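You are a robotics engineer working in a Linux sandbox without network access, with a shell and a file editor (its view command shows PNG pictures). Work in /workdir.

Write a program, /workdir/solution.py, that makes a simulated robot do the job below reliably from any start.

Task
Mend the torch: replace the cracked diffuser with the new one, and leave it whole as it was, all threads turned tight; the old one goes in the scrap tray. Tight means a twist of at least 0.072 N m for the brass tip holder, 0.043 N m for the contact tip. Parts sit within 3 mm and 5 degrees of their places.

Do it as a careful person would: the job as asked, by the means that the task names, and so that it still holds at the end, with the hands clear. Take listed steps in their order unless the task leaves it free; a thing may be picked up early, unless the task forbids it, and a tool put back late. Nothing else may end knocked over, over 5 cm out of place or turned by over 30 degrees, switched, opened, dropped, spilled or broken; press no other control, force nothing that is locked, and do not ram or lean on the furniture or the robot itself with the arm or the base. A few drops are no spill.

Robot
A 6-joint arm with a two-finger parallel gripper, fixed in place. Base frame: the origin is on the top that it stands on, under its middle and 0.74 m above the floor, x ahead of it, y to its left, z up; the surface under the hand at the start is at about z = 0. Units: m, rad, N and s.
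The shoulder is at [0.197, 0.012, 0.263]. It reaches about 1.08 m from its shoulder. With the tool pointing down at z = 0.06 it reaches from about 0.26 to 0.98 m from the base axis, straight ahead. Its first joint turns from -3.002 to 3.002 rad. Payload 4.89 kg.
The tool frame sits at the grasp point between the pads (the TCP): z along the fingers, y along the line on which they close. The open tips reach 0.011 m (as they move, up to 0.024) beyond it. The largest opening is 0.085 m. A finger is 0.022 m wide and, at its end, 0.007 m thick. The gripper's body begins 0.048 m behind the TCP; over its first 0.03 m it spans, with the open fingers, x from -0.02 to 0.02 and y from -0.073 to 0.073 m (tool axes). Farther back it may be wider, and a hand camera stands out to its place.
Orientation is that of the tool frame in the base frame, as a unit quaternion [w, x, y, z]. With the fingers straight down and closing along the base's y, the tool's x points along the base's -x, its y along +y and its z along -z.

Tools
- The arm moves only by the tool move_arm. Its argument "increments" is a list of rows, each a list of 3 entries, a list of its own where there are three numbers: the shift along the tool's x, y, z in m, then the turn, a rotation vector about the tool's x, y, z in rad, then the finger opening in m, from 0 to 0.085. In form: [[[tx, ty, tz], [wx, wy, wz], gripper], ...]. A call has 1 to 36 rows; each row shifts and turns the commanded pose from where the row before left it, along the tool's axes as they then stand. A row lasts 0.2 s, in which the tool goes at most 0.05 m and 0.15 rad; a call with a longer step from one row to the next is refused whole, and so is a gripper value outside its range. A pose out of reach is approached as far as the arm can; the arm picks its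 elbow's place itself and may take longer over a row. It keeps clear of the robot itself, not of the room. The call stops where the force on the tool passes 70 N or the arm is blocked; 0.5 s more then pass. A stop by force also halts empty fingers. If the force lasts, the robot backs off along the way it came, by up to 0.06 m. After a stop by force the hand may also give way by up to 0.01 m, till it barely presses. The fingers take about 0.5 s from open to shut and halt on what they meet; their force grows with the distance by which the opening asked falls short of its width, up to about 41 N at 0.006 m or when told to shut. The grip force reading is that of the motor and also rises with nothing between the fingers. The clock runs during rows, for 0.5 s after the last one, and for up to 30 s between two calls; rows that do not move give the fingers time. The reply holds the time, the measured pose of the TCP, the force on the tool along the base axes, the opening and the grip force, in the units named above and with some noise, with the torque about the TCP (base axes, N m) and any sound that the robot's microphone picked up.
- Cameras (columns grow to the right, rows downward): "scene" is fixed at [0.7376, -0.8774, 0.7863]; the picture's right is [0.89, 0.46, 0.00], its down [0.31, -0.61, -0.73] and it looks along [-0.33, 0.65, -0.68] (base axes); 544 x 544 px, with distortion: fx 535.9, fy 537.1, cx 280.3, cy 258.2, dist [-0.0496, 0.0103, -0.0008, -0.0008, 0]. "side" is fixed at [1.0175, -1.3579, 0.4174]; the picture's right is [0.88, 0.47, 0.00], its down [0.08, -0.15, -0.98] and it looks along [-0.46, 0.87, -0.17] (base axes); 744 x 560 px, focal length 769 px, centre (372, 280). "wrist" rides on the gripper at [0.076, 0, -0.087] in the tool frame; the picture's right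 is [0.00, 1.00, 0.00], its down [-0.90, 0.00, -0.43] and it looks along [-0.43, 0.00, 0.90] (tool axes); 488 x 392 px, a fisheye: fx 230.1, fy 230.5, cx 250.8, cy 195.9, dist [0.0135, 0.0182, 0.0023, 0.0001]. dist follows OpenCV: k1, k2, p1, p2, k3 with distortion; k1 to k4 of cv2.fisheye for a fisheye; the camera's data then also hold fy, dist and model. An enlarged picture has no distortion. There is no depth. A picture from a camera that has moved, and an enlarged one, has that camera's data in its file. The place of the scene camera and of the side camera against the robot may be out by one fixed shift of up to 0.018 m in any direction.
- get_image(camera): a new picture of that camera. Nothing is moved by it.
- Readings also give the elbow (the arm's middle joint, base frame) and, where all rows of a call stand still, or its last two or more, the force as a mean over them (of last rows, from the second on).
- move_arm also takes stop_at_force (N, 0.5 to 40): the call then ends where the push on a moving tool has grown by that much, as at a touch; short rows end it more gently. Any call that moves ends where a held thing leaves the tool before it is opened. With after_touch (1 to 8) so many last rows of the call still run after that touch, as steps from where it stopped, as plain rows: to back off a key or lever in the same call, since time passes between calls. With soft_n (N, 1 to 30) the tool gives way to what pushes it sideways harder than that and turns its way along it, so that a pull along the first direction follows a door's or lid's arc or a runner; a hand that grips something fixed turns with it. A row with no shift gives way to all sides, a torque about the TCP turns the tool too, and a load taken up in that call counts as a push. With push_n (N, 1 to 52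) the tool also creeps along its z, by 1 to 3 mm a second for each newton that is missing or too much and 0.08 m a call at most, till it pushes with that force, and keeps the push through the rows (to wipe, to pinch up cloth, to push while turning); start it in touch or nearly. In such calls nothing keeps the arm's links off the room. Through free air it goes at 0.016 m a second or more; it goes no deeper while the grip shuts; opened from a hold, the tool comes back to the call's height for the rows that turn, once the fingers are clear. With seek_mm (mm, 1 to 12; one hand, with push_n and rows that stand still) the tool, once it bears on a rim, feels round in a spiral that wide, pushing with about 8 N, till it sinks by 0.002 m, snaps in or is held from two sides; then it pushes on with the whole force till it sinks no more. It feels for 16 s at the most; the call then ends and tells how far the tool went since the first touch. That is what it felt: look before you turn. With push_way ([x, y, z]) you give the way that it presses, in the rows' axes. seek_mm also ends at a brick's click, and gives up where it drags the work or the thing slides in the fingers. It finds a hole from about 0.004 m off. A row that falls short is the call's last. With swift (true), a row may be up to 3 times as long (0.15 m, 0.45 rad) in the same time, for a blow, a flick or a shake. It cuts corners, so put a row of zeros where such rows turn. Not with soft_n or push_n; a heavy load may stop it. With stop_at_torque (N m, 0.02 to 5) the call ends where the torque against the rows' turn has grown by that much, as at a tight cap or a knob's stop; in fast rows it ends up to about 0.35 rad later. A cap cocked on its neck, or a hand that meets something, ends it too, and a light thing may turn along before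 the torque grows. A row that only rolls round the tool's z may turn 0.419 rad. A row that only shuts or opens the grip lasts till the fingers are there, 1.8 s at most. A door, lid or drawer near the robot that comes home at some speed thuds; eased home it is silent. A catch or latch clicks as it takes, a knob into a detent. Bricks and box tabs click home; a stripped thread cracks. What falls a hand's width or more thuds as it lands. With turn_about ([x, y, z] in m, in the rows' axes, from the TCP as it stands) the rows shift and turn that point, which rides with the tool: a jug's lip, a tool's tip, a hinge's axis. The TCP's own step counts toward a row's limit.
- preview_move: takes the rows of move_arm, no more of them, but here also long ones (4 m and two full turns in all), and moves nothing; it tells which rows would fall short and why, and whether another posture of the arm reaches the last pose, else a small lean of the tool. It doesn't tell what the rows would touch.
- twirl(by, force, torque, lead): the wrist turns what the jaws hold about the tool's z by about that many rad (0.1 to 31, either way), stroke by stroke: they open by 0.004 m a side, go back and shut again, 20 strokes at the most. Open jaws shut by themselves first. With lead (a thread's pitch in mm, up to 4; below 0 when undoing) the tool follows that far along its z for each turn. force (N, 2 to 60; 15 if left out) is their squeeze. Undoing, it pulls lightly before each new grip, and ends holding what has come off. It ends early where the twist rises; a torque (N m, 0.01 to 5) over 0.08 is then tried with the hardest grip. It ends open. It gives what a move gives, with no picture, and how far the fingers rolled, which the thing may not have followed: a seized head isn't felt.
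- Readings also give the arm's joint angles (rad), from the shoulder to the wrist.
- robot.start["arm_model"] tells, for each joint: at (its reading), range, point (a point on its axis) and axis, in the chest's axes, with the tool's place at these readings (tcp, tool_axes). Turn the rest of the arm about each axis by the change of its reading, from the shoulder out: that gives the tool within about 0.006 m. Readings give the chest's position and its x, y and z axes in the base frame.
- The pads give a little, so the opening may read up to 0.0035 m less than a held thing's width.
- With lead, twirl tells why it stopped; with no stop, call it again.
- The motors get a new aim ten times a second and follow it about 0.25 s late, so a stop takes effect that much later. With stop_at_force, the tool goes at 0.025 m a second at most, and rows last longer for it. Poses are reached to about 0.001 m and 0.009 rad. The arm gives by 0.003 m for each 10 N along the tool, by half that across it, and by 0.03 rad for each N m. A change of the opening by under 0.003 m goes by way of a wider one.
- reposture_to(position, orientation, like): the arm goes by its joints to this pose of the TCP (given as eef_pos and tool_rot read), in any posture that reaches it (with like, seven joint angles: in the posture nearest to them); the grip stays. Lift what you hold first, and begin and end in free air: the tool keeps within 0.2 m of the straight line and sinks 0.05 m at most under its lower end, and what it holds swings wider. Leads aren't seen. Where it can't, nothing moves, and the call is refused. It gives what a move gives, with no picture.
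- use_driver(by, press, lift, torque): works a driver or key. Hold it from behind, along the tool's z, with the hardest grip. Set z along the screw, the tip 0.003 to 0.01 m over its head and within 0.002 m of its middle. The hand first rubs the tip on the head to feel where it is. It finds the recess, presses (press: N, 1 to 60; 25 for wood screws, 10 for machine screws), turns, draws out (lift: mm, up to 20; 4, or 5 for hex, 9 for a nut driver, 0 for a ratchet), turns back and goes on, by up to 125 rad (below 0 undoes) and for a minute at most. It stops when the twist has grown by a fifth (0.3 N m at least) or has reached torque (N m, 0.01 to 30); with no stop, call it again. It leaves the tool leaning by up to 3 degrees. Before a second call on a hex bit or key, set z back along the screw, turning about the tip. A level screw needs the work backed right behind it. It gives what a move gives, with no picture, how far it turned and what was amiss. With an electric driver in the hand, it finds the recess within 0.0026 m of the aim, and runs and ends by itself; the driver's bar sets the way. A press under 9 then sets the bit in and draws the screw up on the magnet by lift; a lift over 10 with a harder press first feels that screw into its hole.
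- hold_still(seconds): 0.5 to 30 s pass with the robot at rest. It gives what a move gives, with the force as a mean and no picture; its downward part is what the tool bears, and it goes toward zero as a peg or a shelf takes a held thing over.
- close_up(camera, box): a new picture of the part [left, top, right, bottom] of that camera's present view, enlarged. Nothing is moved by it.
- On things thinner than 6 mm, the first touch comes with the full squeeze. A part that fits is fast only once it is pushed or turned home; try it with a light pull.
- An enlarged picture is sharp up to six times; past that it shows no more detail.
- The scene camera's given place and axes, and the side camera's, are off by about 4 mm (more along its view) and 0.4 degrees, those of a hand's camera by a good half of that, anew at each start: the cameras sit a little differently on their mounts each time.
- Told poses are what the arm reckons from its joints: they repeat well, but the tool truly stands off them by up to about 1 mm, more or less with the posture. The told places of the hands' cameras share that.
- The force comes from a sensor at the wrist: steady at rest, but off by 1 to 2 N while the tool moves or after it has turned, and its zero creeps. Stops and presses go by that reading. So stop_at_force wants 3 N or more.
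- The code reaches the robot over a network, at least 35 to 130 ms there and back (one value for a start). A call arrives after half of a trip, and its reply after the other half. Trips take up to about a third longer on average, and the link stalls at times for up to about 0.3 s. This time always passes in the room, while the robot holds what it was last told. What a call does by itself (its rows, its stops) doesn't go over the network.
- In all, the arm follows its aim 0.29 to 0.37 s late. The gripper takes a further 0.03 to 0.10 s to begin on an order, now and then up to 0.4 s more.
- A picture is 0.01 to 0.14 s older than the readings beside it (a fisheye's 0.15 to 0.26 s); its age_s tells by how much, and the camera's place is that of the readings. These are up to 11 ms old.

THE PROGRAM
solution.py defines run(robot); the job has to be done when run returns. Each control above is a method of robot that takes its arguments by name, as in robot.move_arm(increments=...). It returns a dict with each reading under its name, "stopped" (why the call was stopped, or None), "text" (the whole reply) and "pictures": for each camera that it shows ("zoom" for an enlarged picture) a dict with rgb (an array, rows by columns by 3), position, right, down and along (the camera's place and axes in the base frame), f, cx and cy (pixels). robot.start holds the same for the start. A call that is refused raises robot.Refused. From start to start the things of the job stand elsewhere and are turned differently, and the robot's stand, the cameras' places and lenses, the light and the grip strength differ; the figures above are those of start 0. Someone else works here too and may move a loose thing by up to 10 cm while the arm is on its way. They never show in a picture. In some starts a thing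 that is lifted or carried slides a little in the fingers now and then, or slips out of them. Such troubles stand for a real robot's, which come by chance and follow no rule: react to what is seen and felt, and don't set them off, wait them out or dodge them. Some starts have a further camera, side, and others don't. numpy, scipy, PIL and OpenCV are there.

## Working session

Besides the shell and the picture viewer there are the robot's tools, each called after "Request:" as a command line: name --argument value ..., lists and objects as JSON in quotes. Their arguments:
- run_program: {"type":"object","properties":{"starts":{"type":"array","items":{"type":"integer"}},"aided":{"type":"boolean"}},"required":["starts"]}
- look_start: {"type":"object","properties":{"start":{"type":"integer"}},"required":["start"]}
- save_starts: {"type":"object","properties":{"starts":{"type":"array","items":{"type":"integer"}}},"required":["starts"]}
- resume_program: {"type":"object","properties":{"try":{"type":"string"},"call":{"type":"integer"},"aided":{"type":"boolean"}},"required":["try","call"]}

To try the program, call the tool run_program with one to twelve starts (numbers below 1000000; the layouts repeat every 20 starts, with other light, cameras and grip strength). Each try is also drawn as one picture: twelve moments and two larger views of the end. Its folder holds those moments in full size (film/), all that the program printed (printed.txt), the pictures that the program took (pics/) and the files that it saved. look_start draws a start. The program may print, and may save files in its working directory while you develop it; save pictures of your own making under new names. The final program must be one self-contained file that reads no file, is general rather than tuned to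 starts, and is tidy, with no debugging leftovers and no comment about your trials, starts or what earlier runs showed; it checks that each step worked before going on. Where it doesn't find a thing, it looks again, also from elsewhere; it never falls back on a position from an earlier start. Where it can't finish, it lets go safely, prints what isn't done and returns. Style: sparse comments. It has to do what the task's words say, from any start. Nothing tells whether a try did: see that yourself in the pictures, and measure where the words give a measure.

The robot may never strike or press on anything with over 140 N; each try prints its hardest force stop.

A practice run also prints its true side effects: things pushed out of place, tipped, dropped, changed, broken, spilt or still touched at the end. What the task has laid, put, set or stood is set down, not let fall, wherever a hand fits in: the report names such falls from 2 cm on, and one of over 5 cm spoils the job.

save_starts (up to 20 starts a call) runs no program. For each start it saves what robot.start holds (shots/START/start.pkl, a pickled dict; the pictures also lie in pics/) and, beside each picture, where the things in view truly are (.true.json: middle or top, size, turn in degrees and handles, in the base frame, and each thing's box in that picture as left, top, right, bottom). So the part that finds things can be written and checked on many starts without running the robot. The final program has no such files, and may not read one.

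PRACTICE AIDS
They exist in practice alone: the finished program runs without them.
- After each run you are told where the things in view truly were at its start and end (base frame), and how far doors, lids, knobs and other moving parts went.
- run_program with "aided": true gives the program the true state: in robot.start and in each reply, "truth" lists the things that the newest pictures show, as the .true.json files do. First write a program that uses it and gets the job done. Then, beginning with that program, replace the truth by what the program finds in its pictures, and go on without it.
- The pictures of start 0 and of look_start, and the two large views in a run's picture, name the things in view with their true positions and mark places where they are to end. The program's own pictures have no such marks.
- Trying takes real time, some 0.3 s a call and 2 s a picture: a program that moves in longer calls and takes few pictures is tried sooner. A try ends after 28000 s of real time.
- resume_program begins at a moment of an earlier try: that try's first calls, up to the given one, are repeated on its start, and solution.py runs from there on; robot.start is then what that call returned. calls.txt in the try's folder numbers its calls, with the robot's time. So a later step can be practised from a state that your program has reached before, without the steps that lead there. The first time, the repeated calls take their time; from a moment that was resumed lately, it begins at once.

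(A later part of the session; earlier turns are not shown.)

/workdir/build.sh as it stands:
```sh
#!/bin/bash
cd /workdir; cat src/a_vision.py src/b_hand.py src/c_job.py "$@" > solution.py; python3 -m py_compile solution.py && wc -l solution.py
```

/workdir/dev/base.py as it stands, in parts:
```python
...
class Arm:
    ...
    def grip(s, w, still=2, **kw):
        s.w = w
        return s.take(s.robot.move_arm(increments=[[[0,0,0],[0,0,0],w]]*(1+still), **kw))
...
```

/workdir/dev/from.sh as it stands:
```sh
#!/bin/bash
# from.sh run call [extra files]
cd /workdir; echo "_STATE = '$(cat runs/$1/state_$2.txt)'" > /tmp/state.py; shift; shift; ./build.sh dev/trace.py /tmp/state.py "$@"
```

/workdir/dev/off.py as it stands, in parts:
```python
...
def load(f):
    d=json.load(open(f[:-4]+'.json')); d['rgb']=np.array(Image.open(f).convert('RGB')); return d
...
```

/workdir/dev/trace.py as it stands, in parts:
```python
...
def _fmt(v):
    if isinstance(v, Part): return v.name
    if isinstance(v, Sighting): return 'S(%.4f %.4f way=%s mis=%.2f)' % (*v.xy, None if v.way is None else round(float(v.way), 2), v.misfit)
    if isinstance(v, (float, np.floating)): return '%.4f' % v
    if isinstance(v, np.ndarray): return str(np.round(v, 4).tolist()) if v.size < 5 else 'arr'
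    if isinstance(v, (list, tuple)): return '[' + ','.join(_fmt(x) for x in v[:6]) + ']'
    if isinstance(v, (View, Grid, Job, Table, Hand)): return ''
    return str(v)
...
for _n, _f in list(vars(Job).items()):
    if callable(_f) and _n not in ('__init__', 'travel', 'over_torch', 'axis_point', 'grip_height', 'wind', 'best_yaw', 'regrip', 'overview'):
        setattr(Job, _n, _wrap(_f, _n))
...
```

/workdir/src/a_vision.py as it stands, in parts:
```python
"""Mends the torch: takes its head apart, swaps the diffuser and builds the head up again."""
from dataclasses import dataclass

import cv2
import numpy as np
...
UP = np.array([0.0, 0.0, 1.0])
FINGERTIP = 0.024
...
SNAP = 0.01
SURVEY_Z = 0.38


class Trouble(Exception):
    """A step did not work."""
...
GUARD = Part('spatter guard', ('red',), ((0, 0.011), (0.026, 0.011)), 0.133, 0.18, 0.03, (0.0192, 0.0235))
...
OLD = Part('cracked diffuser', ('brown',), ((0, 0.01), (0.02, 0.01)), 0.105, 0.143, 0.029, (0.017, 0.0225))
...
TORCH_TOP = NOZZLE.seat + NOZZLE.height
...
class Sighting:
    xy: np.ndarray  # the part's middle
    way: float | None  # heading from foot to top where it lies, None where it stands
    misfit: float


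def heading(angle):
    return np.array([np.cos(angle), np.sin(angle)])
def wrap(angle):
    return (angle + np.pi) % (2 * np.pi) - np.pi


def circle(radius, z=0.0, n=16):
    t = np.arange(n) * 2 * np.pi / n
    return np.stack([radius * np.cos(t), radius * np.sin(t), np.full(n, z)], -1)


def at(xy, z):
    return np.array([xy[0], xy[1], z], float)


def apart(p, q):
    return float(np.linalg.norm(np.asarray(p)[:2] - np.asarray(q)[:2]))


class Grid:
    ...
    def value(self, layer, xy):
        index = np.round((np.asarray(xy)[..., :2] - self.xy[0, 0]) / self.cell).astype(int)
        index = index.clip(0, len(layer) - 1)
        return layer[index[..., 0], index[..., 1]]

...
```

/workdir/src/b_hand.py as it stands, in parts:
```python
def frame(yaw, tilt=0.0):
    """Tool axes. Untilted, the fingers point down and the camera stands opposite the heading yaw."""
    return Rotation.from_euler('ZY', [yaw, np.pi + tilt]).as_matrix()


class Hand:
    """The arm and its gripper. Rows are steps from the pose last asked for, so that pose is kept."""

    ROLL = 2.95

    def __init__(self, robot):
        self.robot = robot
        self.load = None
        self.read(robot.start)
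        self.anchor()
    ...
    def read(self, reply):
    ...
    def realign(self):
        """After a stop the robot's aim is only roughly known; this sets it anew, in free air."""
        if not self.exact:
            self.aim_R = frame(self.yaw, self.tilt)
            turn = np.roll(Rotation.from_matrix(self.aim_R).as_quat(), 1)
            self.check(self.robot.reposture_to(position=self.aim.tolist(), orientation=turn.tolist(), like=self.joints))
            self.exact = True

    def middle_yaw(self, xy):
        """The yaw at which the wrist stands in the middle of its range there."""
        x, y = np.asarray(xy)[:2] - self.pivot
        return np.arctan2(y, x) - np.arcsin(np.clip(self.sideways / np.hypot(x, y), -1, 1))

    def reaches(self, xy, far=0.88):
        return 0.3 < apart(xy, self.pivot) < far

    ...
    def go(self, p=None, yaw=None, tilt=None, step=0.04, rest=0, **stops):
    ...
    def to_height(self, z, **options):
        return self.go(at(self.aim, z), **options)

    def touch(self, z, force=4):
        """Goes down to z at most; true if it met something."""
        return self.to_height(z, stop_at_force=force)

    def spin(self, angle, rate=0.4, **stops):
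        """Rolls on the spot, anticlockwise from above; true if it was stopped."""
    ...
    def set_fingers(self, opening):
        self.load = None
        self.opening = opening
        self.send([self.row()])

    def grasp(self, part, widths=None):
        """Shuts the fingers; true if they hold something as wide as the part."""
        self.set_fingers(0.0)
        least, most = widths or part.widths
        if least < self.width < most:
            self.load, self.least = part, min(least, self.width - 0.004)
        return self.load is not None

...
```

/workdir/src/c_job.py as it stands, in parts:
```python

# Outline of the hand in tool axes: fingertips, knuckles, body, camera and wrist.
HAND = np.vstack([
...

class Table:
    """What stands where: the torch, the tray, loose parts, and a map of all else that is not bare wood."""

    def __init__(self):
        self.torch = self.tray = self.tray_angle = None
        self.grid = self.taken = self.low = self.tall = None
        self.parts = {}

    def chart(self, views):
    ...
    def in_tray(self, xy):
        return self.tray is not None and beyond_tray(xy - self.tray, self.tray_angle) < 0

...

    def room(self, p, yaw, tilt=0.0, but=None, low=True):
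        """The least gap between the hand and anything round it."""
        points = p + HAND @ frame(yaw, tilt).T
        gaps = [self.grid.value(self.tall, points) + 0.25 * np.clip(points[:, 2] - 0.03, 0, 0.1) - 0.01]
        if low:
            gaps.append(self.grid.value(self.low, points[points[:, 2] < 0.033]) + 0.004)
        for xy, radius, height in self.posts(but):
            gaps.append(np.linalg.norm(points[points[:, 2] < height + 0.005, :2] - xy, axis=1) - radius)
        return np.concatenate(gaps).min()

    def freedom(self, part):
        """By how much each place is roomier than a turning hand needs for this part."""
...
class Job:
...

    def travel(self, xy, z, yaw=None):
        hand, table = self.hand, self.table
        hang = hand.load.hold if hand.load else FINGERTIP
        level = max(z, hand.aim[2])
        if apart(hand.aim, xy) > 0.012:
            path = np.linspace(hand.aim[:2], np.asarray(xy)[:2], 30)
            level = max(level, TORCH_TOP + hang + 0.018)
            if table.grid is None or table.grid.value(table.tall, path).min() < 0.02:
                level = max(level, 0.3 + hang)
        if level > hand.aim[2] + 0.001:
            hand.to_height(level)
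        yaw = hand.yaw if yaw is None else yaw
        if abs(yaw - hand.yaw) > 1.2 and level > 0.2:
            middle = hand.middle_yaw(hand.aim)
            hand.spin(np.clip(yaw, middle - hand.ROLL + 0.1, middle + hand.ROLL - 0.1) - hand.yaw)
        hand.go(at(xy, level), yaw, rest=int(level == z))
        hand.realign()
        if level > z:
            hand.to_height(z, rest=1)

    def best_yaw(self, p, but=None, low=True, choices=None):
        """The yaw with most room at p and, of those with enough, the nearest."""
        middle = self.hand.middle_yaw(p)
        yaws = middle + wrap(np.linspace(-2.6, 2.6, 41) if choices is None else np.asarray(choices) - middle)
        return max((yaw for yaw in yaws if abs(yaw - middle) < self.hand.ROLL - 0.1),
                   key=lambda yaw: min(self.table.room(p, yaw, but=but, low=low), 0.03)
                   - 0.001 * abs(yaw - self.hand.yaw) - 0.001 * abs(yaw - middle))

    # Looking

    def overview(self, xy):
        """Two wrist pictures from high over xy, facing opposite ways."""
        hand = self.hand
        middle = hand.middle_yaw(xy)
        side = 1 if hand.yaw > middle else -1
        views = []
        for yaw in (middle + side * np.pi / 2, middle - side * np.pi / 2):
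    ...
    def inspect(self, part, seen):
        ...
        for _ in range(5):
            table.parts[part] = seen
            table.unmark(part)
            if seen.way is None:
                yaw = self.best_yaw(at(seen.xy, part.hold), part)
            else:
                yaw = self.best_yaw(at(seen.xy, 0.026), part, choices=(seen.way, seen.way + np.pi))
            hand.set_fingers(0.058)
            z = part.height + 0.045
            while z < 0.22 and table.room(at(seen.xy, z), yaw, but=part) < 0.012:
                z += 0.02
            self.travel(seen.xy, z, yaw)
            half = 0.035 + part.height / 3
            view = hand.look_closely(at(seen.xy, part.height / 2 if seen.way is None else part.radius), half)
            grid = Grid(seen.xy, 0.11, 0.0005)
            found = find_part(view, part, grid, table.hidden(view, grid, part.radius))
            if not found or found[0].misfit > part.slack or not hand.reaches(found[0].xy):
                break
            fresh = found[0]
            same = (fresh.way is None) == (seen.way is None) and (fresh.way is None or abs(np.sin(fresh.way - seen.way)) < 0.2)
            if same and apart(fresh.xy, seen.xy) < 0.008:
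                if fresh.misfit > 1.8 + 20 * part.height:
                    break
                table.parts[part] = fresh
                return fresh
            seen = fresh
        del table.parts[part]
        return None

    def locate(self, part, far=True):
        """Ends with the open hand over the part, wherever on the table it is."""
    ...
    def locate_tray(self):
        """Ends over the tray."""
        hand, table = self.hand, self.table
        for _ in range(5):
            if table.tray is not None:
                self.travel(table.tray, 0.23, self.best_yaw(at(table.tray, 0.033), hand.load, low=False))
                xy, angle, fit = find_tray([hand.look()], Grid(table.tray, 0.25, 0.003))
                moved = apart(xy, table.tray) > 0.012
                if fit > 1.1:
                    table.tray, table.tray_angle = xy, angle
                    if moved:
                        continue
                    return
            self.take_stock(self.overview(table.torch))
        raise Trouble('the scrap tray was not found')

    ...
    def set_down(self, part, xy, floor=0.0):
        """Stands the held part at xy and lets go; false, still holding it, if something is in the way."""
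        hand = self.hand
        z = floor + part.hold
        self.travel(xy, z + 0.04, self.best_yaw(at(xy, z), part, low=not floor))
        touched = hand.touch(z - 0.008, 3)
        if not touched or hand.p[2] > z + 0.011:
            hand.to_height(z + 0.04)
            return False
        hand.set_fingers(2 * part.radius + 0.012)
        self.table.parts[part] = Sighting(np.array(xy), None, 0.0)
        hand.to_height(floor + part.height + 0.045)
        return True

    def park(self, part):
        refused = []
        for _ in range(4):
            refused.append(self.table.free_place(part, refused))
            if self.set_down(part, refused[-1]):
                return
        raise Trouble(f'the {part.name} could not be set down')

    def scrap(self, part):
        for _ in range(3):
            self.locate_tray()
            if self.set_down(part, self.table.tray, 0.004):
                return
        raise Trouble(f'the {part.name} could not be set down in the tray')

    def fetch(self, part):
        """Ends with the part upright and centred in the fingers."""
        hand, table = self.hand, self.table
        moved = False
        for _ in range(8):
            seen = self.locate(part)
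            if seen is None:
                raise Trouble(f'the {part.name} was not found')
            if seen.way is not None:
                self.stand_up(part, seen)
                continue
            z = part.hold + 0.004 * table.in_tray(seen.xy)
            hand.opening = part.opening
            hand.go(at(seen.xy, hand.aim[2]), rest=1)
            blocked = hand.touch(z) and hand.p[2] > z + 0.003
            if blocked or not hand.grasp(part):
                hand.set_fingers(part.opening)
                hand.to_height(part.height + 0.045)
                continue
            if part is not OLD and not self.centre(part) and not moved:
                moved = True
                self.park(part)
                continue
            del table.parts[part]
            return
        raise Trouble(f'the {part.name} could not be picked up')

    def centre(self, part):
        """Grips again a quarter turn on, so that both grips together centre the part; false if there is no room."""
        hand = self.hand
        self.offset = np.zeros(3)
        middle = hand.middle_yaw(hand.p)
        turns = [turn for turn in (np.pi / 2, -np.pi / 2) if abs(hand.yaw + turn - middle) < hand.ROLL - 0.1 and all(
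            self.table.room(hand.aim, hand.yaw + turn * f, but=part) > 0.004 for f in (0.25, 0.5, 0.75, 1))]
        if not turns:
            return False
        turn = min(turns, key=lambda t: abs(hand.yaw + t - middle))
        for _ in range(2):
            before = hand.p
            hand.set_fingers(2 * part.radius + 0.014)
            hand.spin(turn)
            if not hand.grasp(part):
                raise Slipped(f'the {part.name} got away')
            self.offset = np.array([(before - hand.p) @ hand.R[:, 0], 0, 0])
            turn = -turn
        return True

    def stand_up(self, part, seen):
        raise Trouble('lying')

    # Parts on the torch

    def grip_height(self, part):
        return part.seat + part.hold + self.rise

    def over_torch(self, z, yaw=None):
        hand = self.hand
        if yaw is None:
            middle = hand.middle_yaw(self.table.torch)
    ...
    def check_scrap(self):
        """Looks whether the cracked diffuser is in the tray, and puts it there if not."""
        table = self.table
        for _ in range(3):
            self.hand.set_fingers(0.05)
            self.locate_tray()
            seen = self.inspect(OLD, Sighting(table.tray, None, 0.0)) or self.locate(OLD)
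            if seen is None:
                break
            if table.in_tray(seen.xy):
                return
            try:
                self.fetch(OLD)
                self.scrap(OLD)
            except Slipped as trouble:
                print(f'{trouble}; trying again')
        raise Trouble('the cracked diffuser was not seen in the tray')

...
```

```bash
cd /workdir && mkdir -p bak && cp -r src bak/src_v1 && python3 - <<'E'
import re
a=open('src/a_vision.py').read()
a=a.replace("from dataclasses import dataclass\n","from dataclasses import dataclass\nfrom itertools import product\n")
a=a.replace("SURVEY_Z = 0.38\n","SURVEY_Z = 0.38\nLEANS = (-np.pi / 6, np.pi / 3)  # tilts of the hand at which it takes a lying part and stands it up\n")
a=a.replace('''    misfit: float


def heading''','''    misfit: float = 0.0
    upturned: bool = False


def heading''')
open('src/a_vision.py','w').write(a)

b=open('src/b_hand.py').read()
b=b.replace('''class Hand:
''','''# Outline of the hand in tool axes: fingertips, knuckles, body, camera and flange.
HAND = np.vstack([
    [(x, y, FINGERTIP) for x in (-0.011, 0.011) for y in (-0.028, -0.02, 0.02, 0.028)],
    [(x, y * side, z) for x in (-0.02, 0, 0.02) for side in (-1, 1)
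     for y, z in ((0.045, -0.005), (0.06, -0.02), (0.073, -0.045))],
    [(x, y, -0.045) for x in (-0.02, 0, 0.02) for y in (-0.04, -0.02, 0, 0.02, 0.04)],
    [(x, y, -0.06) for x in (0.06, 0.08, 0.1) for y in (-0.025, 0, 0.025)],
    circle(0.042, -0.075, 12), circle(0.045, -0.12, 12), circle(0.055, -0.16, 12),
])
JOINT = np.vstack([circle(0.065, -0.03), circle(0.03, -0.06, 8), -0.06 * UP])


class Hand:
''')
b=b.replace('''    def reaches(self, xy, far=0.88):''','''    def fold(self, yaw, xy):
        """The same yaw within half a turn of the wrist's middle; None if the wrist does not turn so far."""
        middle = self.middle_yaw(xy)
        turn = wrap(yaw - middle)
        return middle + turn if abs(turn) < self.ROLL - 0.1 else None

    def bulk(self, p, yaw, tilt, opening):
        """Points on the hand in this pose, and on the wrist's joints where they come low."""
        R = frame(yaw, tilt)
        spread = np.sign(HAND[:, 1:2]) * (HAND[:, 2:] > -0.03) * (0, opening / 2 - 0.021, 0)
        points = p + (HAND + spread) @ R.T
        if tilt < np.pi / 6:
            return points
        wrist = p - 0.242 * R[:, 2]
        left = at(heading(self.middle_yaw(wrist) + np.pi / 2), 0)
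        back = np.cross(left, R[:, 2])
        bend = wrist + 0.1 * back / np.linalg.norm(back)
        return np.vstack([points] + [c + JOINT for c in (wrist, bend, bend - self.sideways * left)])

    def reaches(self, xy, far=0.88):''')
open('src/b_hand.py','w').write(b)

s=open('src/c_job.py').read()
i=s.index("# Outline of the hand"); j=s.index("class Table:")
s=s[:i]+s[j:]
s=s.replace('''    def room(self, p, yaw, tilt=0.0, but=None, low=True):
        """The least gap between the hand and anything round it."""
        points = p + HAND @ frame(yaw, tilt).T
''','''    def room(self, points, but, low):
        """The least gap between the points and anything on the table."""
''')
s=s.replace('''            gaps.append(self.grid.value(self.low, points[points[:, 2] < 0.033]) + 0.004)
''','''            gaps.append(self.grid.value(self.low, points[points[:, 2] < 0.033]) + 0.004)
''')
i=s.index("    def travel(self"); j=s.index("    # Looking")
s=s[:i]+'''    def travel(self, xy, z, yaw=None, tilt=0.0):
        hand, table = self.hand, self.table
        hang = hand.load.hold if hand.load else FINGERTIP
        level = max(z, hand.aim[2])
        if apart(hand.aim, xy) > 0.012 or tilt or hand.tilt:
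            path = np.linspace(hand.aim[:2], np.asarray(xy)[:2], 30)
            level = max(level, TORCH_TOP + hang + 0.018)
            if table.grid is None or table.grid.value(table.tall, path).min() < 0.02:
                level = max(level, 0.3 + hang)
        if level > hand.aim[2] + 0.001:
            hand.to_height(level)
        if hand.tilt:
            hand.go(tilt=0.0)
        yaw = hand.yaw if yaw is None else yaw
        if abs(yaw - hand.yaw) > 1.2 and level > 0.2:
            middle = hand.middle_yaw(hand.aim)
            hand.spin(np.clip(yaw, middle - hand.ROLL + 0.1, middle + hand.ROLL - 0.1) - hand.yaw)
        hand.go(at(xy, level), yaw, rest=int(level == z))
        if tilt:
            hand.go(tilt=tilt)
        hand.realign()
        if level > z:
            hand.to_height(z, rest=1)

    def room(self, p, yaw, tilt=0.0, but=None, opening=0.042):
        return self.table.room(self.hand.bulk(p, yaw, tilt, opening), but, not self.table.in_tray(p[:2]))

    def hover(self, part, xy, z, yaw, tilt=0.0):
        """Goes to z over xy, or as near to that as there is room to spare."""
        while z < 0.22 and self.room(at(xy, z), yaw, tilt, part) < 0.012:
            z += 0.02
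        self.travel(xy, z, yaw, tilt)

    def best_yaw(self, p, but, choices=None):
        """The yaw with most room at p and, of those with enough, the nearest."""
        hand = self.hand
        middle = hand.middle_yaw(p)
        yaws = [hand.fold(yaw, p) for yaw in choices or middle + np.linspace(-2.6, 2.6, 41)]
        return max((yaw for yaw in yaws if yaw is not None),
                   key=lambda yaw: min(self.room(p, yaw, but=but), 0.03)
                   - 0.001 * abs(yaw - hand.yaw) - 0.001 * abs(yaw - middle))

'''+s[j:]
s=s.replace('''            z = part.height + 0.045
            while z < 0.22 and table.room(at(seen.xy, z), yaw, but=part) < 0.012:
                z += 0.02
            self.travel(seen.xy, z, yaw)
''','''            self.hover(part, seen.xy, part.height + 0.045, yaw)
''')
s=s.replace('''            if same and apart(fresh.xy, seen.xy) < 0.008:
''','''            if part is GUARD and same and fresh.way is not None and np.cos(fresh.way - seen.way) < 0:
                fresh.way += np.pi
            if same and apart(fresh.xy, seen.xy) < 0.008:
''')
s=s.replace("self.best_yaw(at(table.tray, 0.033), hand.load, low=False)","self.best_yaw(at(table.tray, 0.033), hand.load)")
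s=s.replace("self.travel(xy, z + 0.04, self.best_yaw(at(xy, z), part, low=not floor))","self.hover(part, xy, z + 0.04, self.best_yaw(at(xy, z), part))")
s=s.replace("Sighting(np.array(xy), None, 0.0)","Sighting(np.array(xy), None)").replace("Sighting(table.tray, None, 0.0)","Sighting(table.tray, None)")
s=s.replace("self.table.room(hand.aim, hand.yaw + turn * f, but=part)","self.room(hand.aim, hand.yaw + turn * f, but=part)")
i=s.index("    def fetch(self"); j=s.index("    def centre(self")
s=s[:i]+'''    def pick(self, part, p, yaw, tilt=0.0, opening=None, give=0.003):
        """Feels down to p, or to within give of it, and shuts the fingers; true if they hold the part."""
        hand = self.hand
        widths = opening and (part.widths[0], opening - 0.005)
        opening = opening or part.opening
        z = p[2] + 0.004 * self.table.in_tray(p[:2])
        hand.set_fingers(opening)
        self.hover(part, p, part.height + 0.045, yaw, tilt)
        top = hand.aim[2]
        touched = hand.touch(z)
        if hand.p[2] < z + give:
            if touched:
                hand.to_height(hand.p[2] + 0.002)
            if hand.grasp(part, widths):
                return True
            hand.set_fingers(opening)
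        hand.to_height(top)
        return False

    def fetch(self, part):
        """Ends with the part in the fingers: upright and centred, unless it is scrap."""
        hand, table = self.hand, self.table
        moved = False
        for attempt in range(10):
            seen = self.locate(part)
            if seen is None:
                raise Trouble(f'the {part.name} was not found')
            if part is OLD and seen.way is not None:
                held = self.snatch(part, seen, attempt)
            elif seen.way is not None or seen.upturned:
                self.turn_over(part, seen, attempt)
                continue
            else:
                held = self.pick(part, at(seen.xy, part.hold), hand.yaw)
            if held and part is not OLD and not self.centre(part) and not moved:
                moved = True
                self.park(part)
            elif held:
                del table.parts[part]
                return
        raise Trouble(f'the {part.name} could not be picked up')

'''+s[j:]
i=s.index("    def stand_up(self"); j=s.index("    # Parts on the torch")
s=s[:i]+'''    # Parts that have fallen

    def snatch(self, part, seen, attempt):
        """Grips the part in any way that there is room for, another one at each attempt; true if it is held."""
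        way = seen.way or 0.0
        options = []
        for turn in np.arange(8) * np.pi / 4:
            across, along = abs(np.cos(turn)), abs(np.sin(turn))
            opening = 0.012 + 2 * part.radius * across + part.height * along
            yaw = self.hand.fold(way + turn, seen.xy)
            if opening > 0.07 or yaw is None:
                continue
            grips = []
            for shift, tilt in product((0, -0.3, 0.3), (0.0, LEANS[0])):
                p = at(seen.xy + shift * across * part.height * heading(way), 0.028 if tilt else 0.026)
                cost = 0.003 * (2 * along * across + along / 2 + abs(shift) - tilt)
                grips.append((min(self.room(p, yaw, tilt, part, opening), 0.012) - cost, p, yaw, tilt, opening))
            options.append(max(grips, key=lambda grip: grip[0]))
        options.sort(key=lambda grip: -grip[0])
        return self.pick(part, *options[attempt % len(options)][1:], give=0.009)

    def turning_place(self, part):
        """A place and a yaw at which the hand has room at both of its leans."""
        hand, table = self.hand, self.table
        places = table.grid.xy[::7, ::7][table.freedom(part)[::7, ::7] > -0.01]
        options = [(xy, hand.middle_yaw(xy) + turn) for xy in places if 0.38 < apart(xy, hand.pivot) < 0.62
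                   for turn in (-0.6, 0, 0.6, 1.2, 1.8)]
        rooms = np.array([min(self.room(at(xy, 0.024), yaw, tilt, part) for tilt in LEANS) for xy, yaw in options])
        if not (rooms > 0.005).any():
            raise Trouble(f'there is no room to stand the {part.name} up')
        return options[np.argmax(np.minimum(rooms, 0.04) - [0.02 * apart(xy, table.torch) for xy, _ in options])]

    def turn_over(self, part, seen, attempt):
        """Gives the part a quarter turn: it is gripped with the hand leaning one way and set down with it leaning
        the other way. Where there is no room for that, it is only moved to where there is."""
        hand = self.hand
        place, facing = self.turning_place(part)
        lying = seen.way is not None
        length, thickness = (part.height, 2 * part.radius) if lying else (2 * part.radius, part.height)
        yaw = hand.fold(seen.way + np.pi if lying else facing, seen.xy)
        if yaw is not None:
            p = at(seen.xy + (length / 2 - min(0.022, length + 0.008)) * heading(yaw), 0.028)
        if yaw is not None and self.room(p, yaw, LEANS[0], part) > 0.004 and self.pick(part, p, yaw, LEANS[0]):
            left = Sighting(place - (0.028 - thickness / 2) * heading(facing), None if lying else facing + np.pi)
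            self.lay_down(part, place, facing, LEANS[1], left)
        elif self.snatch(part, seen, attempt):
            turn = wrap(facing + np.pi - seen.way) if lying else 0.0
            middle = hand.middle_yaw(place)
            yaw = middle + np.clip(wrap(hand.yaw + turn - middle), -2.7, 2.7)
            self.lay_down(part, place, yaw, hand.tilt, Sighting(place, seen.way + yaw - hand.yaw if lying else None))

    def lay_down(self, part, xy, yaw, tilt, left):
        hand = self.hand
        self.hover(part, xy, 0.07, yaw, tilt)
        if not hand.touch(0.012, 3) or hand.p[2] > 0.04:
            raise Trouble(f'the {part.name} could not be set down')
        hand.set_fingers(hand.width + 0.012)
        self.table.parts[part] = left
        hand.to_height(0.22)

'''+s[j:]
open('src/c_job.py','w').write(s)
t=open('dev/trace.py').read()
t=t.replace("'best_yaw', 'regrip', 'overview')","'best_yaw', 'regrip', 'overview', 'room', 'hover')").replace("'S(%.4f %.4f way=%s mis=%.2f)' % (*v.xy, None if v.way is None else round(float(v.way), 2), v.misfit)","'S(%.4f %.4f way=%s mis=%.2f%s)' % (*v.xy, None if v.way is None else round(float(v.way), 2), v.misfit, ' UP' * v.upturned)")
open('dev/trace.py','w').write(t)
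E
dev/from.sh 025_start8 237; sed -n 250,258p runs/025_start8/calls.txt | cut -c1-150
```

```text
1285 solution.py
250 363.1 s move_arm
251 364.8 s move_arm
252 365.9 s move_arm
253 367.9 s move_arm
254 369.1 s move_arm
255 370.0 s move_arm
256 371.5 s move_arm
257 372.4 s reposture_to
258 373.5 s move_arm
```

Request:
resume_program --try "025_start8" --call 255

```text
start 8: the program ran to its end; ended at 1392 s after 659 calls; force stops 0; side effects: none; picture: runs/027_start8/film.png
truly, at the start (base frame, m): diffuser middle [0.614, 0.285, 0.01], turned 87.0 degrees; spatter guard middle [0.57, 0.165, 0.146], turned 0.0 degrees; contact tip middle [0.57, 0.165, 0.164], turned 0.0 degrees; copper nozzle middle [0.57, 0.165, 0.135], turned 0.0 degrees; scrap top [0.806, 0.105, 0.004], turned -118.0 degrees
truly, at the end (base frame, m): diffuser middle [0.57, 0.165, 0.115], turned 62.0 degrees; spatter guard middle [0.57, 0.165, 0.146], turned 14.0 degrees; contact tip middle [0.57, 0.165, 0.164], turned 99.0 degrees; copper nozzle middle [0.57, 0.165, 0.135], turned 29.0 degrees; cracked diffuser middle [0.804, 0.105, 0.014], turned -17.0 degrees; scrap top [0.806, 0.105, 0.004], turned -118.0 degrees; scrap tray middle [0.806, 0.105, 0.014], turned -118.0 degrees
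the tip holder could not be picked up; trying again
The torch is mended.
```

```bash
cd /workdir && grep -v 'find_part\|candidates\|realign\|picture\|> inspect\|> locate\|< locate' runs/027_start8/dbg.txt | sed -n 1,75p | cut -c1-175
```

```text
== step 9 after call 0
> put_on(tip holder)
 > fetch(tip holder)
    . #1 t371 set_fingers/inspect p[0.7111, 0.1456, 0.2398] q6 0.65 w0.0580 F[0.5, -0.4, -0.6] Tz-0.030 
    . #2 t372 travel/hover p[0.7111, 0.1456, 0.2399] q6 0.66 w0.0580 F[0.4, -0.1, 0.1] Tz-0.020 
    . #4 t375 travel/hover p[0.7111, 0.1451, 0.0923] q6 0.65 w0.0580 F[0.3, 0.2, 0.3] Tz0.010 
    . #6 t376 set_fingers/inspect p[0.711, 0.1451, 0.0924] q6 0.65 w0.0580 F[0.0, 0.5, 0.3] Tz-0.010 
    . #7 t377 travel/hover p[0.7114, 0.1452, 0.2229] q6 0.65 w0.0580 F[0.4, 0.1, -0.2] Tz-0.030 
    . #8 t380 travel/hover p[0.7132, 0.1038, 0.2227] q6 1.72 w0.0580 F[0.9, -1.6, 1.3] Tz0.010 
    . #9 t382 travel/hover p[0.7129, 0.1037, 0.0921] q6 1.72 w0.0580 F[0.8, -2.1, 0.9] Tz0.010 
   < inspect(tip holder S(0.7115 0.1452 way=None mis=1.70)) = S(0.7139 0.1012 way=4.61 mis=0.80)
  > turn_over(tip holder S(0.7139 0.1012 way=4.61 mis=0.80) 0)
   > turning_place(tip holder)
   < turning_place(tip holder) = [[0.433, 0.2791],0.3478]
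   > snatch(tip holder S(0.7139 0.1012 way=4.61 mis=0.80) 0)
    > pick(tip holder [0.7139, 0.1012, 0.026] -0.1036 0.0000 0.0590)
     . #11 t384 set_fingers/pick p[0.7129, 0.1038, 0.0923] q6 1.72 w0.0592 F[0.6, -2.3, 0.5] Tz0.010 
     . #12 t388 travel/hover p[0.7135, 0.1012, 0.092] q6 0.05 w0.0592 F[-0.1, 0.7, -0.4] Tz0.000 
     . #13 t391 touch/pick p[0.714, 0.1013, 0.0268] q6 0.05 w0.0592 F[-0.1, -0.4, 0.2] Tz0.010 
     . #14 t397 set_fingers/grasp p[0.7141, 0.1012, 0.027] q6 0.05 w0.0472 F[-0.2, -0.1, 2.6] Tz0.000 
    < pick(tip holder [0.7139, 0.1012, 0.026] -0.1036 0.0000 0.0590) = True
   < snatch(tip holder S(0.7139 0.1012 way=4.61 mis=0.80) 0) = True
   > lay_down(tip holder [0.433, 0.2791] -1.2230 0.0000 S(0.4330 0.2791 way=3.49 mis=0.00))
    . #15 t398 travel/hover p[0.7133, 0.1013, 0.2247] q6 0.05 w0.0472 F[0.3, -0.6, -0.9] Tz-0.040 
    . #16 t401 travel/hover p[0.4323, 0.2789, 0.2242] q6 1.57 w0.0472 F[1.2, -2.3, 0.8] Tz-0.010 
    . #17 t403 travel/hover p[0.4327, 0.2792, 0.0705] q6 1.57 w0.0472 F[1.0, -1.7, 1.4] Tz0.010 
    . #18 t406 touch/lay_down p[0.4329, 0.2792, 0.0267] q6 1.57 w0.0472 F[0.0, 0.3, 0.8] Tz0.000 ['stopped in row 2: the force on the tool changed by as much a']
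    . #19 t407 set_fingers/lay_down p[0.4329, 0.2792, 0.0267] q6 1.57 w0.0600 F[-0.1, -0.3, 0.1] Tz-0.010 
    . #20 t408 lay_down/turn_over p[0.4325, 0.279, 0.2202] q6 1.57 w0.0600 F[0.4, 0.1, -0.5] Tz-0.040 
    . #21 t410 set_fingers/inspect p[0.4327, 0.279, 0.22] q6 1.57 w0.0576 F[0.4, 0.5, -0.6] Tz-0.020 
    . #22 t412 spin/travel p[0.4326, 0.2789, 0.2199] q6 0.00 w0.0576 F[-1.4, 2.8, -2.6] Tz-0.040 
    . #23 t412 travel/hover p[0.4326, 0.279, 0.2199] q6 0.00 w0.0576 F[-2.0, 2.4, -2.8] Tz-0.030 
    . #25 t415 travel/hover p[0.4324, 0.2793, 0.0915] q6 0.00 w0.0576 F[-1.9, 2.3, -2.0] Tz-0.010 
   < inspect(tip holder S(0.4330 0.2791 way=3.49 mis=0.00)) = S(0.4326 0.2796 way=3.48 mis=0.24)
  > turn_over(tip holder S(0.4326 0.2796 way=3.48 mis=0.24) 1)
   > turning_place(tip holder)
   < turning_place(tip holder) = [[0.433, 0.2791],0.3478]
   > pick(tip holder [0.434, 0.2801, 0.028] 0.3402 -0.5236)
    . #27 t416 set_fingers/pick p[0.4323, 0.2793, 0.0915] q6 0.00 w0.0396 F[-1.7, 2.4, -2.5] Tz-0.020 
    . #28 t418 travel/hover p[0.4328, 0.2793, 0.2228] q6 0.00 w0.0396 F[-2.0, 2.7, -3.0] Tz-0.050 
    . #29 t419 travel/hover p[0.4339, 0.2795, 0.2227] q6 0.00 w0.0396 F[-1.6, 1.6, -2.8] Tz-0.040 
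    . #30 t421 travel/hover p[0.4337, 0.2796, 0.223] q6 0.01 w0.0396 F[-1.3, 1.5, -1.9] Tz-0.150 
    . #31 t422 travel/hover p[0.4342, 0.2796, 0.0917] q6 0.01 w0.0396 F[-1.2, 1.7, -0.8] Tz-0.140 
    . #32 t426 touch/pick p[0.4339, 0.2797, 0.0275] q6 0.01 w0.0396 F[0.2, 0.2, -0.2] Tz0.000 
    . #33 t427 set_fingers/grasp p[0.434, 0.2796, 0.0305] q6 0.01 w0.0136 F[-0.5, -0.2, 6.4] Tz-0.020 
    . #34 t428 set_fingers/pick p[0.4338, 0.2795, 0.0306] q6 0.01 w0.0396 F[0.4, -0.2, -1.2] Tz0.020 
    . #35 t430 pick/turn_over p[0.4339, 0.2795, 0.091] q6 0.01 w0.0396 F[0.6, 0.3, -0.8] Tz-0.020 
   < pick(tip holder [0.434, 0.2801, 0.028] 0.3402 -0.5236) = False
   > snatch(tip holder S(0.4326 0.2796 way=3.48 mis=0.24) 1)
    > pick(tip holder [0.4326, 0.2796, 0.026] -1.2306 0.0000 0.0590)
     . #36 t431 set_fingers/pick p[0.434, 0.2796, 0.091] q6 0.01 w0.0596 F[0.3, -0.2, -1.0] Tz0.020 
     . #37 t432 travel/hover p[0.4335, 0.2795, 0.2224] q6 0.01 w0.0596 F[0.1, 0.2, -0.7] Tz-0.030 
     . #38 t434 travel/hover p[0.4339, 0.2802, 0.2228] q6 0.01 w0.0596 F[0.6, 1.4, -1.7] Tz-0.020 
     . #39 t436 spin/travel p[0.4339, 0.2803, 0.2226] q6 1.58 w0.0596 F[0.9, -2.6, 0.9] Tz-0.020 
     . #40 t436 travel/hover p[0.4328, 0.2801, 0.2225] q6 1.58 w0.0596 F[1.1, -2.2, 1.0] Tz-0.010 
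     . #41 t438 travel/hover p[0.4321, 0.2795, 0.092] q6 1.58 w0.0596 F[1.2, -1.6, 1.1] Tz0.000 
     . #42 t442 touch/pick p[0.4324, 0.2797, 0.0262] q6 1.58 w0.0596 F[0.3, -0.3, -0.1] Tz0.000 
     . #43 t447 set_fingers/grasp p[0.4324, 0.2797, 0.0262] q6 1.58 w0.0472 F[0.3, -0.3, -0.3] Tz0.000 
    < pick(tip holder [0.4326, 0.2796, 0.026] -1.2306 0.0000 0.0590) = True
   < snatch(tip holder S(0.4326 0.2796 way=3.48 mis=0.24) 1) = True
   > lay_down(tip holder [0.433, 0.2791] -1.2230 0.0000 S(0.4330 0.2791 way=3.49 mis=0.00))
    . #44 t448 travel/hover p[0.4321, 0.2797, 0.07] q6 1.58 w0.0472 F[0.5, -0.2, -1.3] Tz-0.030 
    . #45 t450 travel/hover p[0.4332, 0.2789, 0.07] q6 1.58 w0.0472 F[0.1, 0.0, -0.9] Tz-0.030 
    . #46 t452 touch/lay_down p[0.4334, 0.2791, 0.0262] q6 1.58 w0.0472 F[0.2, 0.4, 1.7] Tz0.010 ['stopped in row 2: the force on the tool changed by as much a']
    . #47 t453 set_fingers/lay_down p[0.4334, 0.2791, 0.0261] q6 1.58 w0.0592 F[0.1, 0.1, 0.4] Tz0.010 
    . #48 t455 lay_down/turn_over p[0.4327, 0.279, 0.2197] q6 1.58 w0.0592 F[-0.7, -0.5, -0.4] Tz0.000 
    . #49 t457 set_fingers/inspect p[0.4328, 0.279, 0.2195] q6 1.57 w0.0580 F[-0.8, -0.1, -0.5] Tz0.000 
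    . #50 t458 spin/travel p[0.4327, 0.2791, 0.2194] q6 0.00 w0.0580 F[-1.7, 2.4, -2.6] Tz0.010 
    . #51 t459 travel/hover p[0.4327, 0.2791, 0.2194] q6 0.00 w0.0580 F[-1.6, 2.5, -2.4] Tz0.010 
    . #53 t462 travel/hover p[0.4325, 0.279, 0.0919] q6 0.01 w0.0580 F[-1.6, 2.5, -1.6] Tz0.020 
   < inspect(tip holder S(0.4330 0.2791 way=3.49 mis=0.00)) = S(0.4329 0.2777 way=3.48 mis=0.25)
  > turn_over(tip holder S(0.4329 0.2777 way=3.48 mis=0.25) 2)
   > turning_place(tip holder)
   < turning_place(tip holder) = [[0.433, 0.2791],0.3478]
   > pick(tip holder [0.4343, 0.2782, 0.028] 0.3368 -0.5236)
```

```bash
cd /workdir && grep '< inspect\|< pick\|lay_down(\|< turning' runs/027_start8/dbg.txt | cut -c1-165 | head -64
```

```text
   < inspect(tip holder S(0.7115 0.1452 way=None mis=1.70)) = S(0.7139 0.1012 way=4.61 mis=0.80)
   < turning_place(tip holder) = [[0.433, 0.2791],0.3478]
    < pick(tip holder [0.7139, 0.1012, 0.026] -0.1036 0.0000 0.0590) = True
   > lay_down(tip holder [0.433, 0.2791] -1.2230 0.0000 S(0.4330 0.2791 way=3.49 mis=0.00))
   < inspect(tip holder S(0.4330 0.2791 way=3.49 mis=0.00)) = S(0.4326 0.2796 way=3.48 mis=0.24)
   < turning_place(tip holder) = [[0.433, 0.2791],0.3478]
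   < pick(tip holder [0.434, 0.2801, 0.028] 0.3402 -0.5236) = False
    < pick(tip holder [0.4326, 0.2796, 0.026] -1.2306 0.0000 0.0590) = True
   > lay_down(tip holder [0.433, 0.2791] -1.2230 0.0000 S(0.4330 0.2791 way=3.49 mis=0.00))
   < inspect(tip holder S(0.4330 0.2791 way=3.49 mis=0.00)) = S(0.4329 0.2777 way=3.48 mis=0.25)
   < turning_place(tip holder) = [[0.433, 0.2791],0.3478]
   < pick(tip holder [0.4343, 0.2782, 0.028] 0.3368 -0.5236) = False
    < pick(tip holder [0.4329, 0.2777, 0.026] 1.9076 0.0000 0.0590) = True
   > lay_down(tip holder [0.433, 0.2791] 1.9186 0.0000 S(0.4330 0.2791 way=3.49 mis=0.00))
   < inspect(tip holder S(0.4330 0.2791 way=3.49 mis=0.00)) = S(0.4331 0.2779 way=3.49 mis=0.27)
   < turning_place(tip holder) = [[0.433, 0.2791],0.3478]
   < pick(tip holder [0.4345, 0.2784, 0.028] 0.3453 -0.5236) = False
    < pick(tip holder [0.4331, 0.2779, 0.026] -2.0109 0.0000 0.0575) = False
   < inspect(tip holder S(0.4331 0.2779 way=3.49 mis=0.27)) = S(0.4330 0.2837 way=4.27 mis=0.25)
   < turning_place(tip holder) = [[0.433, 0.2791],0.3478]
    < pick(tip holder [0.433, 0.2837, 0.026] -1.2266 0.0000 0.0575) = False
   < inspect(tip holder S(0.4330 0.2837 way=4.27 mis=0.25)) = S(0.4337 0.2854 way=-1.22 mis=0.24)
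   < turning_place(tip holder) = [[0.433, 0.2791],0.3478]
   < pick(tip holder [0.4332, 0.2868, 0.028] 1.9200 -0.5236) = False
    < pick(tip holder [0.4337, 0.2854, 0.026] 2.7054 0.0000 0.0575) = False
   < inspect(tip holder S(0.4337 0.2854 way=-1.22 mis=0.24)) = S(0.4340 0.2859 way=5.86 mis=0.29)
   < turning_place(tip holder) = [[0.433, 0.2791],0.3478]
   < pick(tip holder [0.4327, 0.2865, 0.028] 2.7212 -0.5236) = False
    < pick(tip holder [0.434, 0.2859, 0.026] -1.2058 0.0000 0.0575) = False
   < inspect(tip holder S(0.4340 0.2859 way=5.86 mis=0.29)) = S(0.4338 0.2931 way=4.99 mis=0.30)
   < turning_place(tip holder) = [[0.433, 0.2791],0.3478]
   < pick(tip holder [0.4334, 0.2945, 0.028] 1.8467 -0.5236) = False
    < pick(tip holder [0.4338, 0.2931, 0.026] 1.8467 0.0000 0.0294) = False
   < inspect(tip holder S(0.4338 0.2931 way=4.99 mis=0.30)) = S(0.4337 0.2953 way=-1.3 mis=0.31)
   < turning_place(tip holder) = [[0.433, 0.2791],0.3478]
   < pick(tip holder [0.4333, 0.2968, 0.028] 1.8397 -0.5236) = False
    < pick(tip holder [0.4375, 0.2817, 0.026] -1.3019 0.0000 0.0294) = False
   < inspect(tip holder S(0.4337 0.2953 way=-1.3 mis=0.31)) = S(0.4339 0.2967 way=-1.31 mis=0.32)
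   < turning_place(tip holder) = [[0.433, 0.2791],0.3478]
   < pick(tip holder [0.4335, 0.2982, 0.028] 1.8283 -0.5236) = False
    < pick(tip holder [0.4339, 0.2967, 0.026] 0.2575 0.0000 0.0590) = True
   > lay_down(tip holder [0.433, 0.2791] -1.2230 0.0000 S(0.4330 0.2791 way=-2.79 mis=0.00))
   < inspect(tip holder S(0.4330 0.2791 way=-2.79 mis=0.00)) = S(0.4336 0.2776 way=3.48 mis=0.24)
   < turning_place(tip holder) = [[0.433, 0.2791],0.3478]
   < pick(tip holder [0.435, 0.2781, 0.028] 0.3419 -0.5236) = False
    < pick(tip holder [0.4336, 0.2776, 0.026] 0.3419 0.0000 0.0294) = False
   < inspect(tip holder S(0.4336 0.2776 way=3.48 mis=0.24)) = S(0.4363 0.2778 way=3.5 mis=0.22)
   < turning_place(tip holder) = [[0.433, 0.2791],0.3478]
   < pick(tip holder [0.4377, 0.2783, 0.028] 0.3555 -0.5236) = False
    < pick(tip holder [0.4363, 0.2778, 0.026] -1.2153 0.0000 0.0590) = True
   > lay_down(tip holder [0.433, 0.2791] -1.2230 0.0000 S(0.4330 0.2791 way=3.49 mis=0.00))
   < inspect(tip holder S(0.4330 0.2791 way=3.49 mis=0.00)) = S(0.4328 0.2781 way=3.49 mis=0.24)
   < turning_place(tip holder) = [[0.433, 0.2791],0.3478]
   < pick(tip holder [0.4342, 0.2786, 0.028] 0.3446 -0.5236) = False
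    < pick(tip holder [0.4328, 0.2781, 0.026] 1.9154 0.0000 0.0590) = True
   > lay_down(tip holder [0.433, 0.2791] 1.9186 0.0000 S(0.4330 0.2791 way=3.49 mis=0.00))
   < inspect(tip holder S(0.4330 0.2791 way=3.49 mis=0.00)) = S(0.4329 0.2787 way=3.48 mis=0.23)
   < turning_place(tip holder) = [[0.433, 0.2791],0.3478]
   < pick(tip holder [0.4343, 0.2792, 0.028] 0.3400 -0.5236) = False
    < pick(tip holder [0.4329, 0.2787, 0.026] -2.0162 0.0000 0.0575) = False
   < inspect(tip holder S(0.4329 0.2787 way=3.48 mis=0.23)) = S(0.4358 0.2833 way=4.26 mis=0.24)
   < turning_place(tip holder) = [[0.433, 0.2791],0.3478]
    < pick(tip holder [0.4358, 0.2833, 0.026] -1.2362 0.0000 0.0575) = False
   < inspect(tip holder S(0.4358 0.2833 way=4.26 mis=0.24)) = S(0.4355 0.2845 way=5.03 mis=0.30)
```

```bash
cd /workdir && n=$(grep -n 'lay_down(.*1.0472' runs/027_start8/dbg.txt | head -1 | cut -d: -f1); sed -n "$((n-12)),$((n+34))p" runs/027_start8/dbg.txt | grep -v 'find_part\|candidates\|realign\|picture\|> inspect\|> locate\|< locate' | cut -c1-175; grep -A1 'touch/pick' runs/027_start8/dbg.txt | grep grasp | awk '{print $7,$10,$13}' | tr '\n' ';'
```

```text
  > turn_over(tip holder S(0.4337 0.2931 way=5.05 mis=0.32) 8)
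   > turning_place(tip holder)
   < turning_place(tip holder) = [[0.433, 0.2791],0.3478]
   > pick(tip holder [0.4332, 0.2946, 0.028] 1.9055 -0.5236)
    . #437 t1075 set_fingers/pick p[0.4333, 0.2914, 0.0921] q6 -1.52 w0.0392 F[0.0, -0.1, -0.3] Tz-0.030 
    . #438 t1076 travel/hover p[0.4332, 0.2913, 0.2229] q6 -1.52 w0.0392 F[-0.2, -0.2, -0.7] Tz-0.030 
    . #439 t1077 travel/hover p[0.4323, 0.2954, 0.2226] q6 -1.52 w0.0392 F[-0.5, -0.4, -0.3] Tz-0.030 
    . #440 t1079 travel/hover p[0.4331, 0.2955, 0.2236] q6 -1.83 w0.0392 F[0.6, -2.1, 0.8] Tz-0.030 
    . #441 t1081 travel/hover p[0.4325, 0.2952, 0.0914] q6 -1.83 w0.0392 F[0.4, -2.2, 1.1] Tz-0.030 
    . #442 t1084 touch/pick p[0.4327, 0.2953, 0.0276] q6 -1.83 w0.0392 F[0.1, -0.3, 0.1] Tz0.000 
    . #443 t1085 set_fingers/grasp p[0.4329, 0.2946, 0.0296] q6 -1.84 w0.0168 F[-0.3, -1.6, 6.0] Tz-0.030 
   < pick(tip holder [0.4332, 0.2946, 0.028] 1.9055 -0.5236) = True
   > lay_down(tip holder [0.433, 0.2791] 0.3478 1.0472 S(0.4149 0.2725 way=None mis=0.00))
    . #444 t1087 travel/hover p[0.4326, 0.2947, 0.224] q6 -1.83 w0.0132 F[-0.2, 0.2, -1.5] Tz-0.030 
    . #445 t1088 travel/hover p[0.4323, 0.2948, 0.2243] q6 -1.52 w0.0132 F[-1.0, 2.7, -1.9] Tz-0.010 
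    . #446 t1090 spin/travel p[0.4322, 0.2949, 0.2235] q6 0.03 w0.0132 F[1.0, -0.2, 0.3] Tz-0.010 
    . #447 t1091 travel/hover p[0.4322, 0.2798, 0.2237] q6 0.00 w0.0132 F[0.6, 0.0, 0.0] Tz0.010 
    . #448 t1094 travel/hover p[0.4328, 0.2798, 0.2245] q6 0.00 w0.0132 F[0.1, 1.4, -2.2] Tz0.120 
    . #449 t1095 travel/hover p[0.4326, 0.2799, 0.0691] q6 0.00 w0.0132 F[0.0, 1.2, -1.9] Tz0.110 
    . #450 t1098 touch/lay_down p[0.4325, 0.28, 0.0249] q6 0.00 w0.0132 F[-1.5, 0.2, 1.5] Tz0.080 ['stopped in row 2: the force on the tool changed by as much a']
    . #451 t1099 set_fingers/lay_down p[0.4325, 0.28, 0.0248] q6 0.00 w0.0252 F[-0.5, 0.3, -0.3] Tz0.050 
    . #452 t1101 lay_down/turn_over p[0.432, 0.2798, 0.2201] q6 0.00 w0.0252 F[-0.3, -0.1, -0.1] Tz-0.030 
    . #453 t1102 set_fingers/inspect p[0.4321, 0.2798, 0.2199] q6 0.00 w0.0580 F[-0.4, 0.1, -0.6] Tz-0.010 
    . #454 t1103 travel/hover p[0.4322, 0.2796, 0.2229] q6 0.00 w0.0580 F[-0.6, -0.1, -0.6] Tz-0.020 
    . #455 t1106 travel/hover p[0.4323, 0.2793, 0.2231] q6 0.00 w0.0580 F[0.8, -1.4, 2.4] Tz0.020 
    . #456 t1107 travel/hover p[0.4143, 0.2735, 0.2229] q6 -0.52 w0.0580 F[0.5, -0.2, 1.2] Tz0.000 
    . #458 t1110 travel/hover p[0.4147, 0.2725, 0.0917] q6 -0.52 w0.0580 F[-0.2, -0.4, 1.7] Tz0.010 
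   < inspect(tip holder S(0.4149 0.2725 way=None mis=0.00)) = S(0.4097 0.2713 way=None mis=0.28)
  > pick(tip holder [0.4097, 0.2713, 0.0255] 0.8678)
   . #460 t1111 set_fingers/pick p[0.4147, 0.2725, 0.0918] q6 -0.52 w0.0392 F[-0.1, -0.6, 1.6] Tz0.010 
   . #461 t1112 travel/hover p[0.4097, 0.2713, 0.0918] q6 -0.52 w0.0392 F[-0.2, -0.3, 1.6] Tz0.000 
   . #462 t1116 touch/pick p[0.4098, 0.2717, 0.0256] q6 -0.52 w0.0392 F[0.3, -0.6, 0.1] Tz0.010 
   . #463 t1117 set_fingers/grasp p[0.4098, 0.2717, 0.0254] q6 -0.52 w0.0160 F[0.2, -0.7, 0.0] Tz0.020 
  < pick(tip holder [0.4097, 0.2713, 0.0255] 0.8678) = True
  > centre(tip holder)
   . #464 t1118 set_fingers/centre p[0.4098, 0.2717, 0.0254] q6 -0.52 w0.0312 F[0.2, -0.8, 0.4] Tz0.020 
   . #465 t1120 spin/centre p[0.4098, 0.2717, 0.0254] q6 1.06 w0.0312 F[1.5, -3.5, 2.7] Tz0.030 
   . #466 t1121 set_fingers/grasp p[0.4098, 0.2717, 0.0252] q6 1.06 w0.0184 F[1.6, -2.9, 2.3] Tz0.040 
   . #467 t1122 set_fingers/centre p[0.4098, 0.2717, 0.0251] q6 1.06 w0.0312 F[1.3, -3.5, 2.6] Tz0.030 
   . #468 t1124 spin/centre p[0.4096, 0.2718, 0.0255] q6 -0.52 w0.0312 F[-0.4, 0.0, -0.2] Tz0.010 
   . #469 t1125 set_fingers/grasp p[0.4096, 0.2718, 0.0253] q6 -0.52 w0.0160 F[-0.4, -0.4, -0.3] Tz0.010 
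0.027] w0.0472 2.6];0.0305] w0.0136 6.4];0.0262] w0.0472 -0.3];0.0299] w0.0136 6.5];0.0262] w0.0472 -0.7];0.03] w0.0136 7.0];0.026] w0.0136 -0.3];0.0263] w0.0136 1.0];0.0303] w0.0136 7.5];0.026] w0.0136 -0.3];0.0301] w0.0136 5.9];0.0264] w0.0132 0.1];0.0303] w0.0136 6.4];0.0259] w0.0136 0.4];0.0302] w0.0136 6.5];0.0261] w0.0104 0.1];0.0299] w0.0136 7.0];0.026] w0.0472 -0.2];0.0302] w0.0136 5.8];0.0261] w0.0136 0.3];0.0307] w0.0136 6.1];0.0262] w0.0472 0.2];0.0301] w0.0136 7.2];0.0263] w0.0472 0.1];0.0302] w0.0136 6.5];0.0263] w0.0136 0.2];0.0261] w0.0136 0.7];0.0303] w0.0136 7.3];0.0264] w0.0136 0.2];0.0301] w0.0136 7.1];0.0263] w0.0136 1.0];0.0308] w0.0136 9.1];0.0259] w0.0136 0.5];0.0296] w0.0168 6.0];0.0254] w0.0160 0.0];0.0299] w0.0212 -0.5];0.0709] w0.0272 0.7];
```

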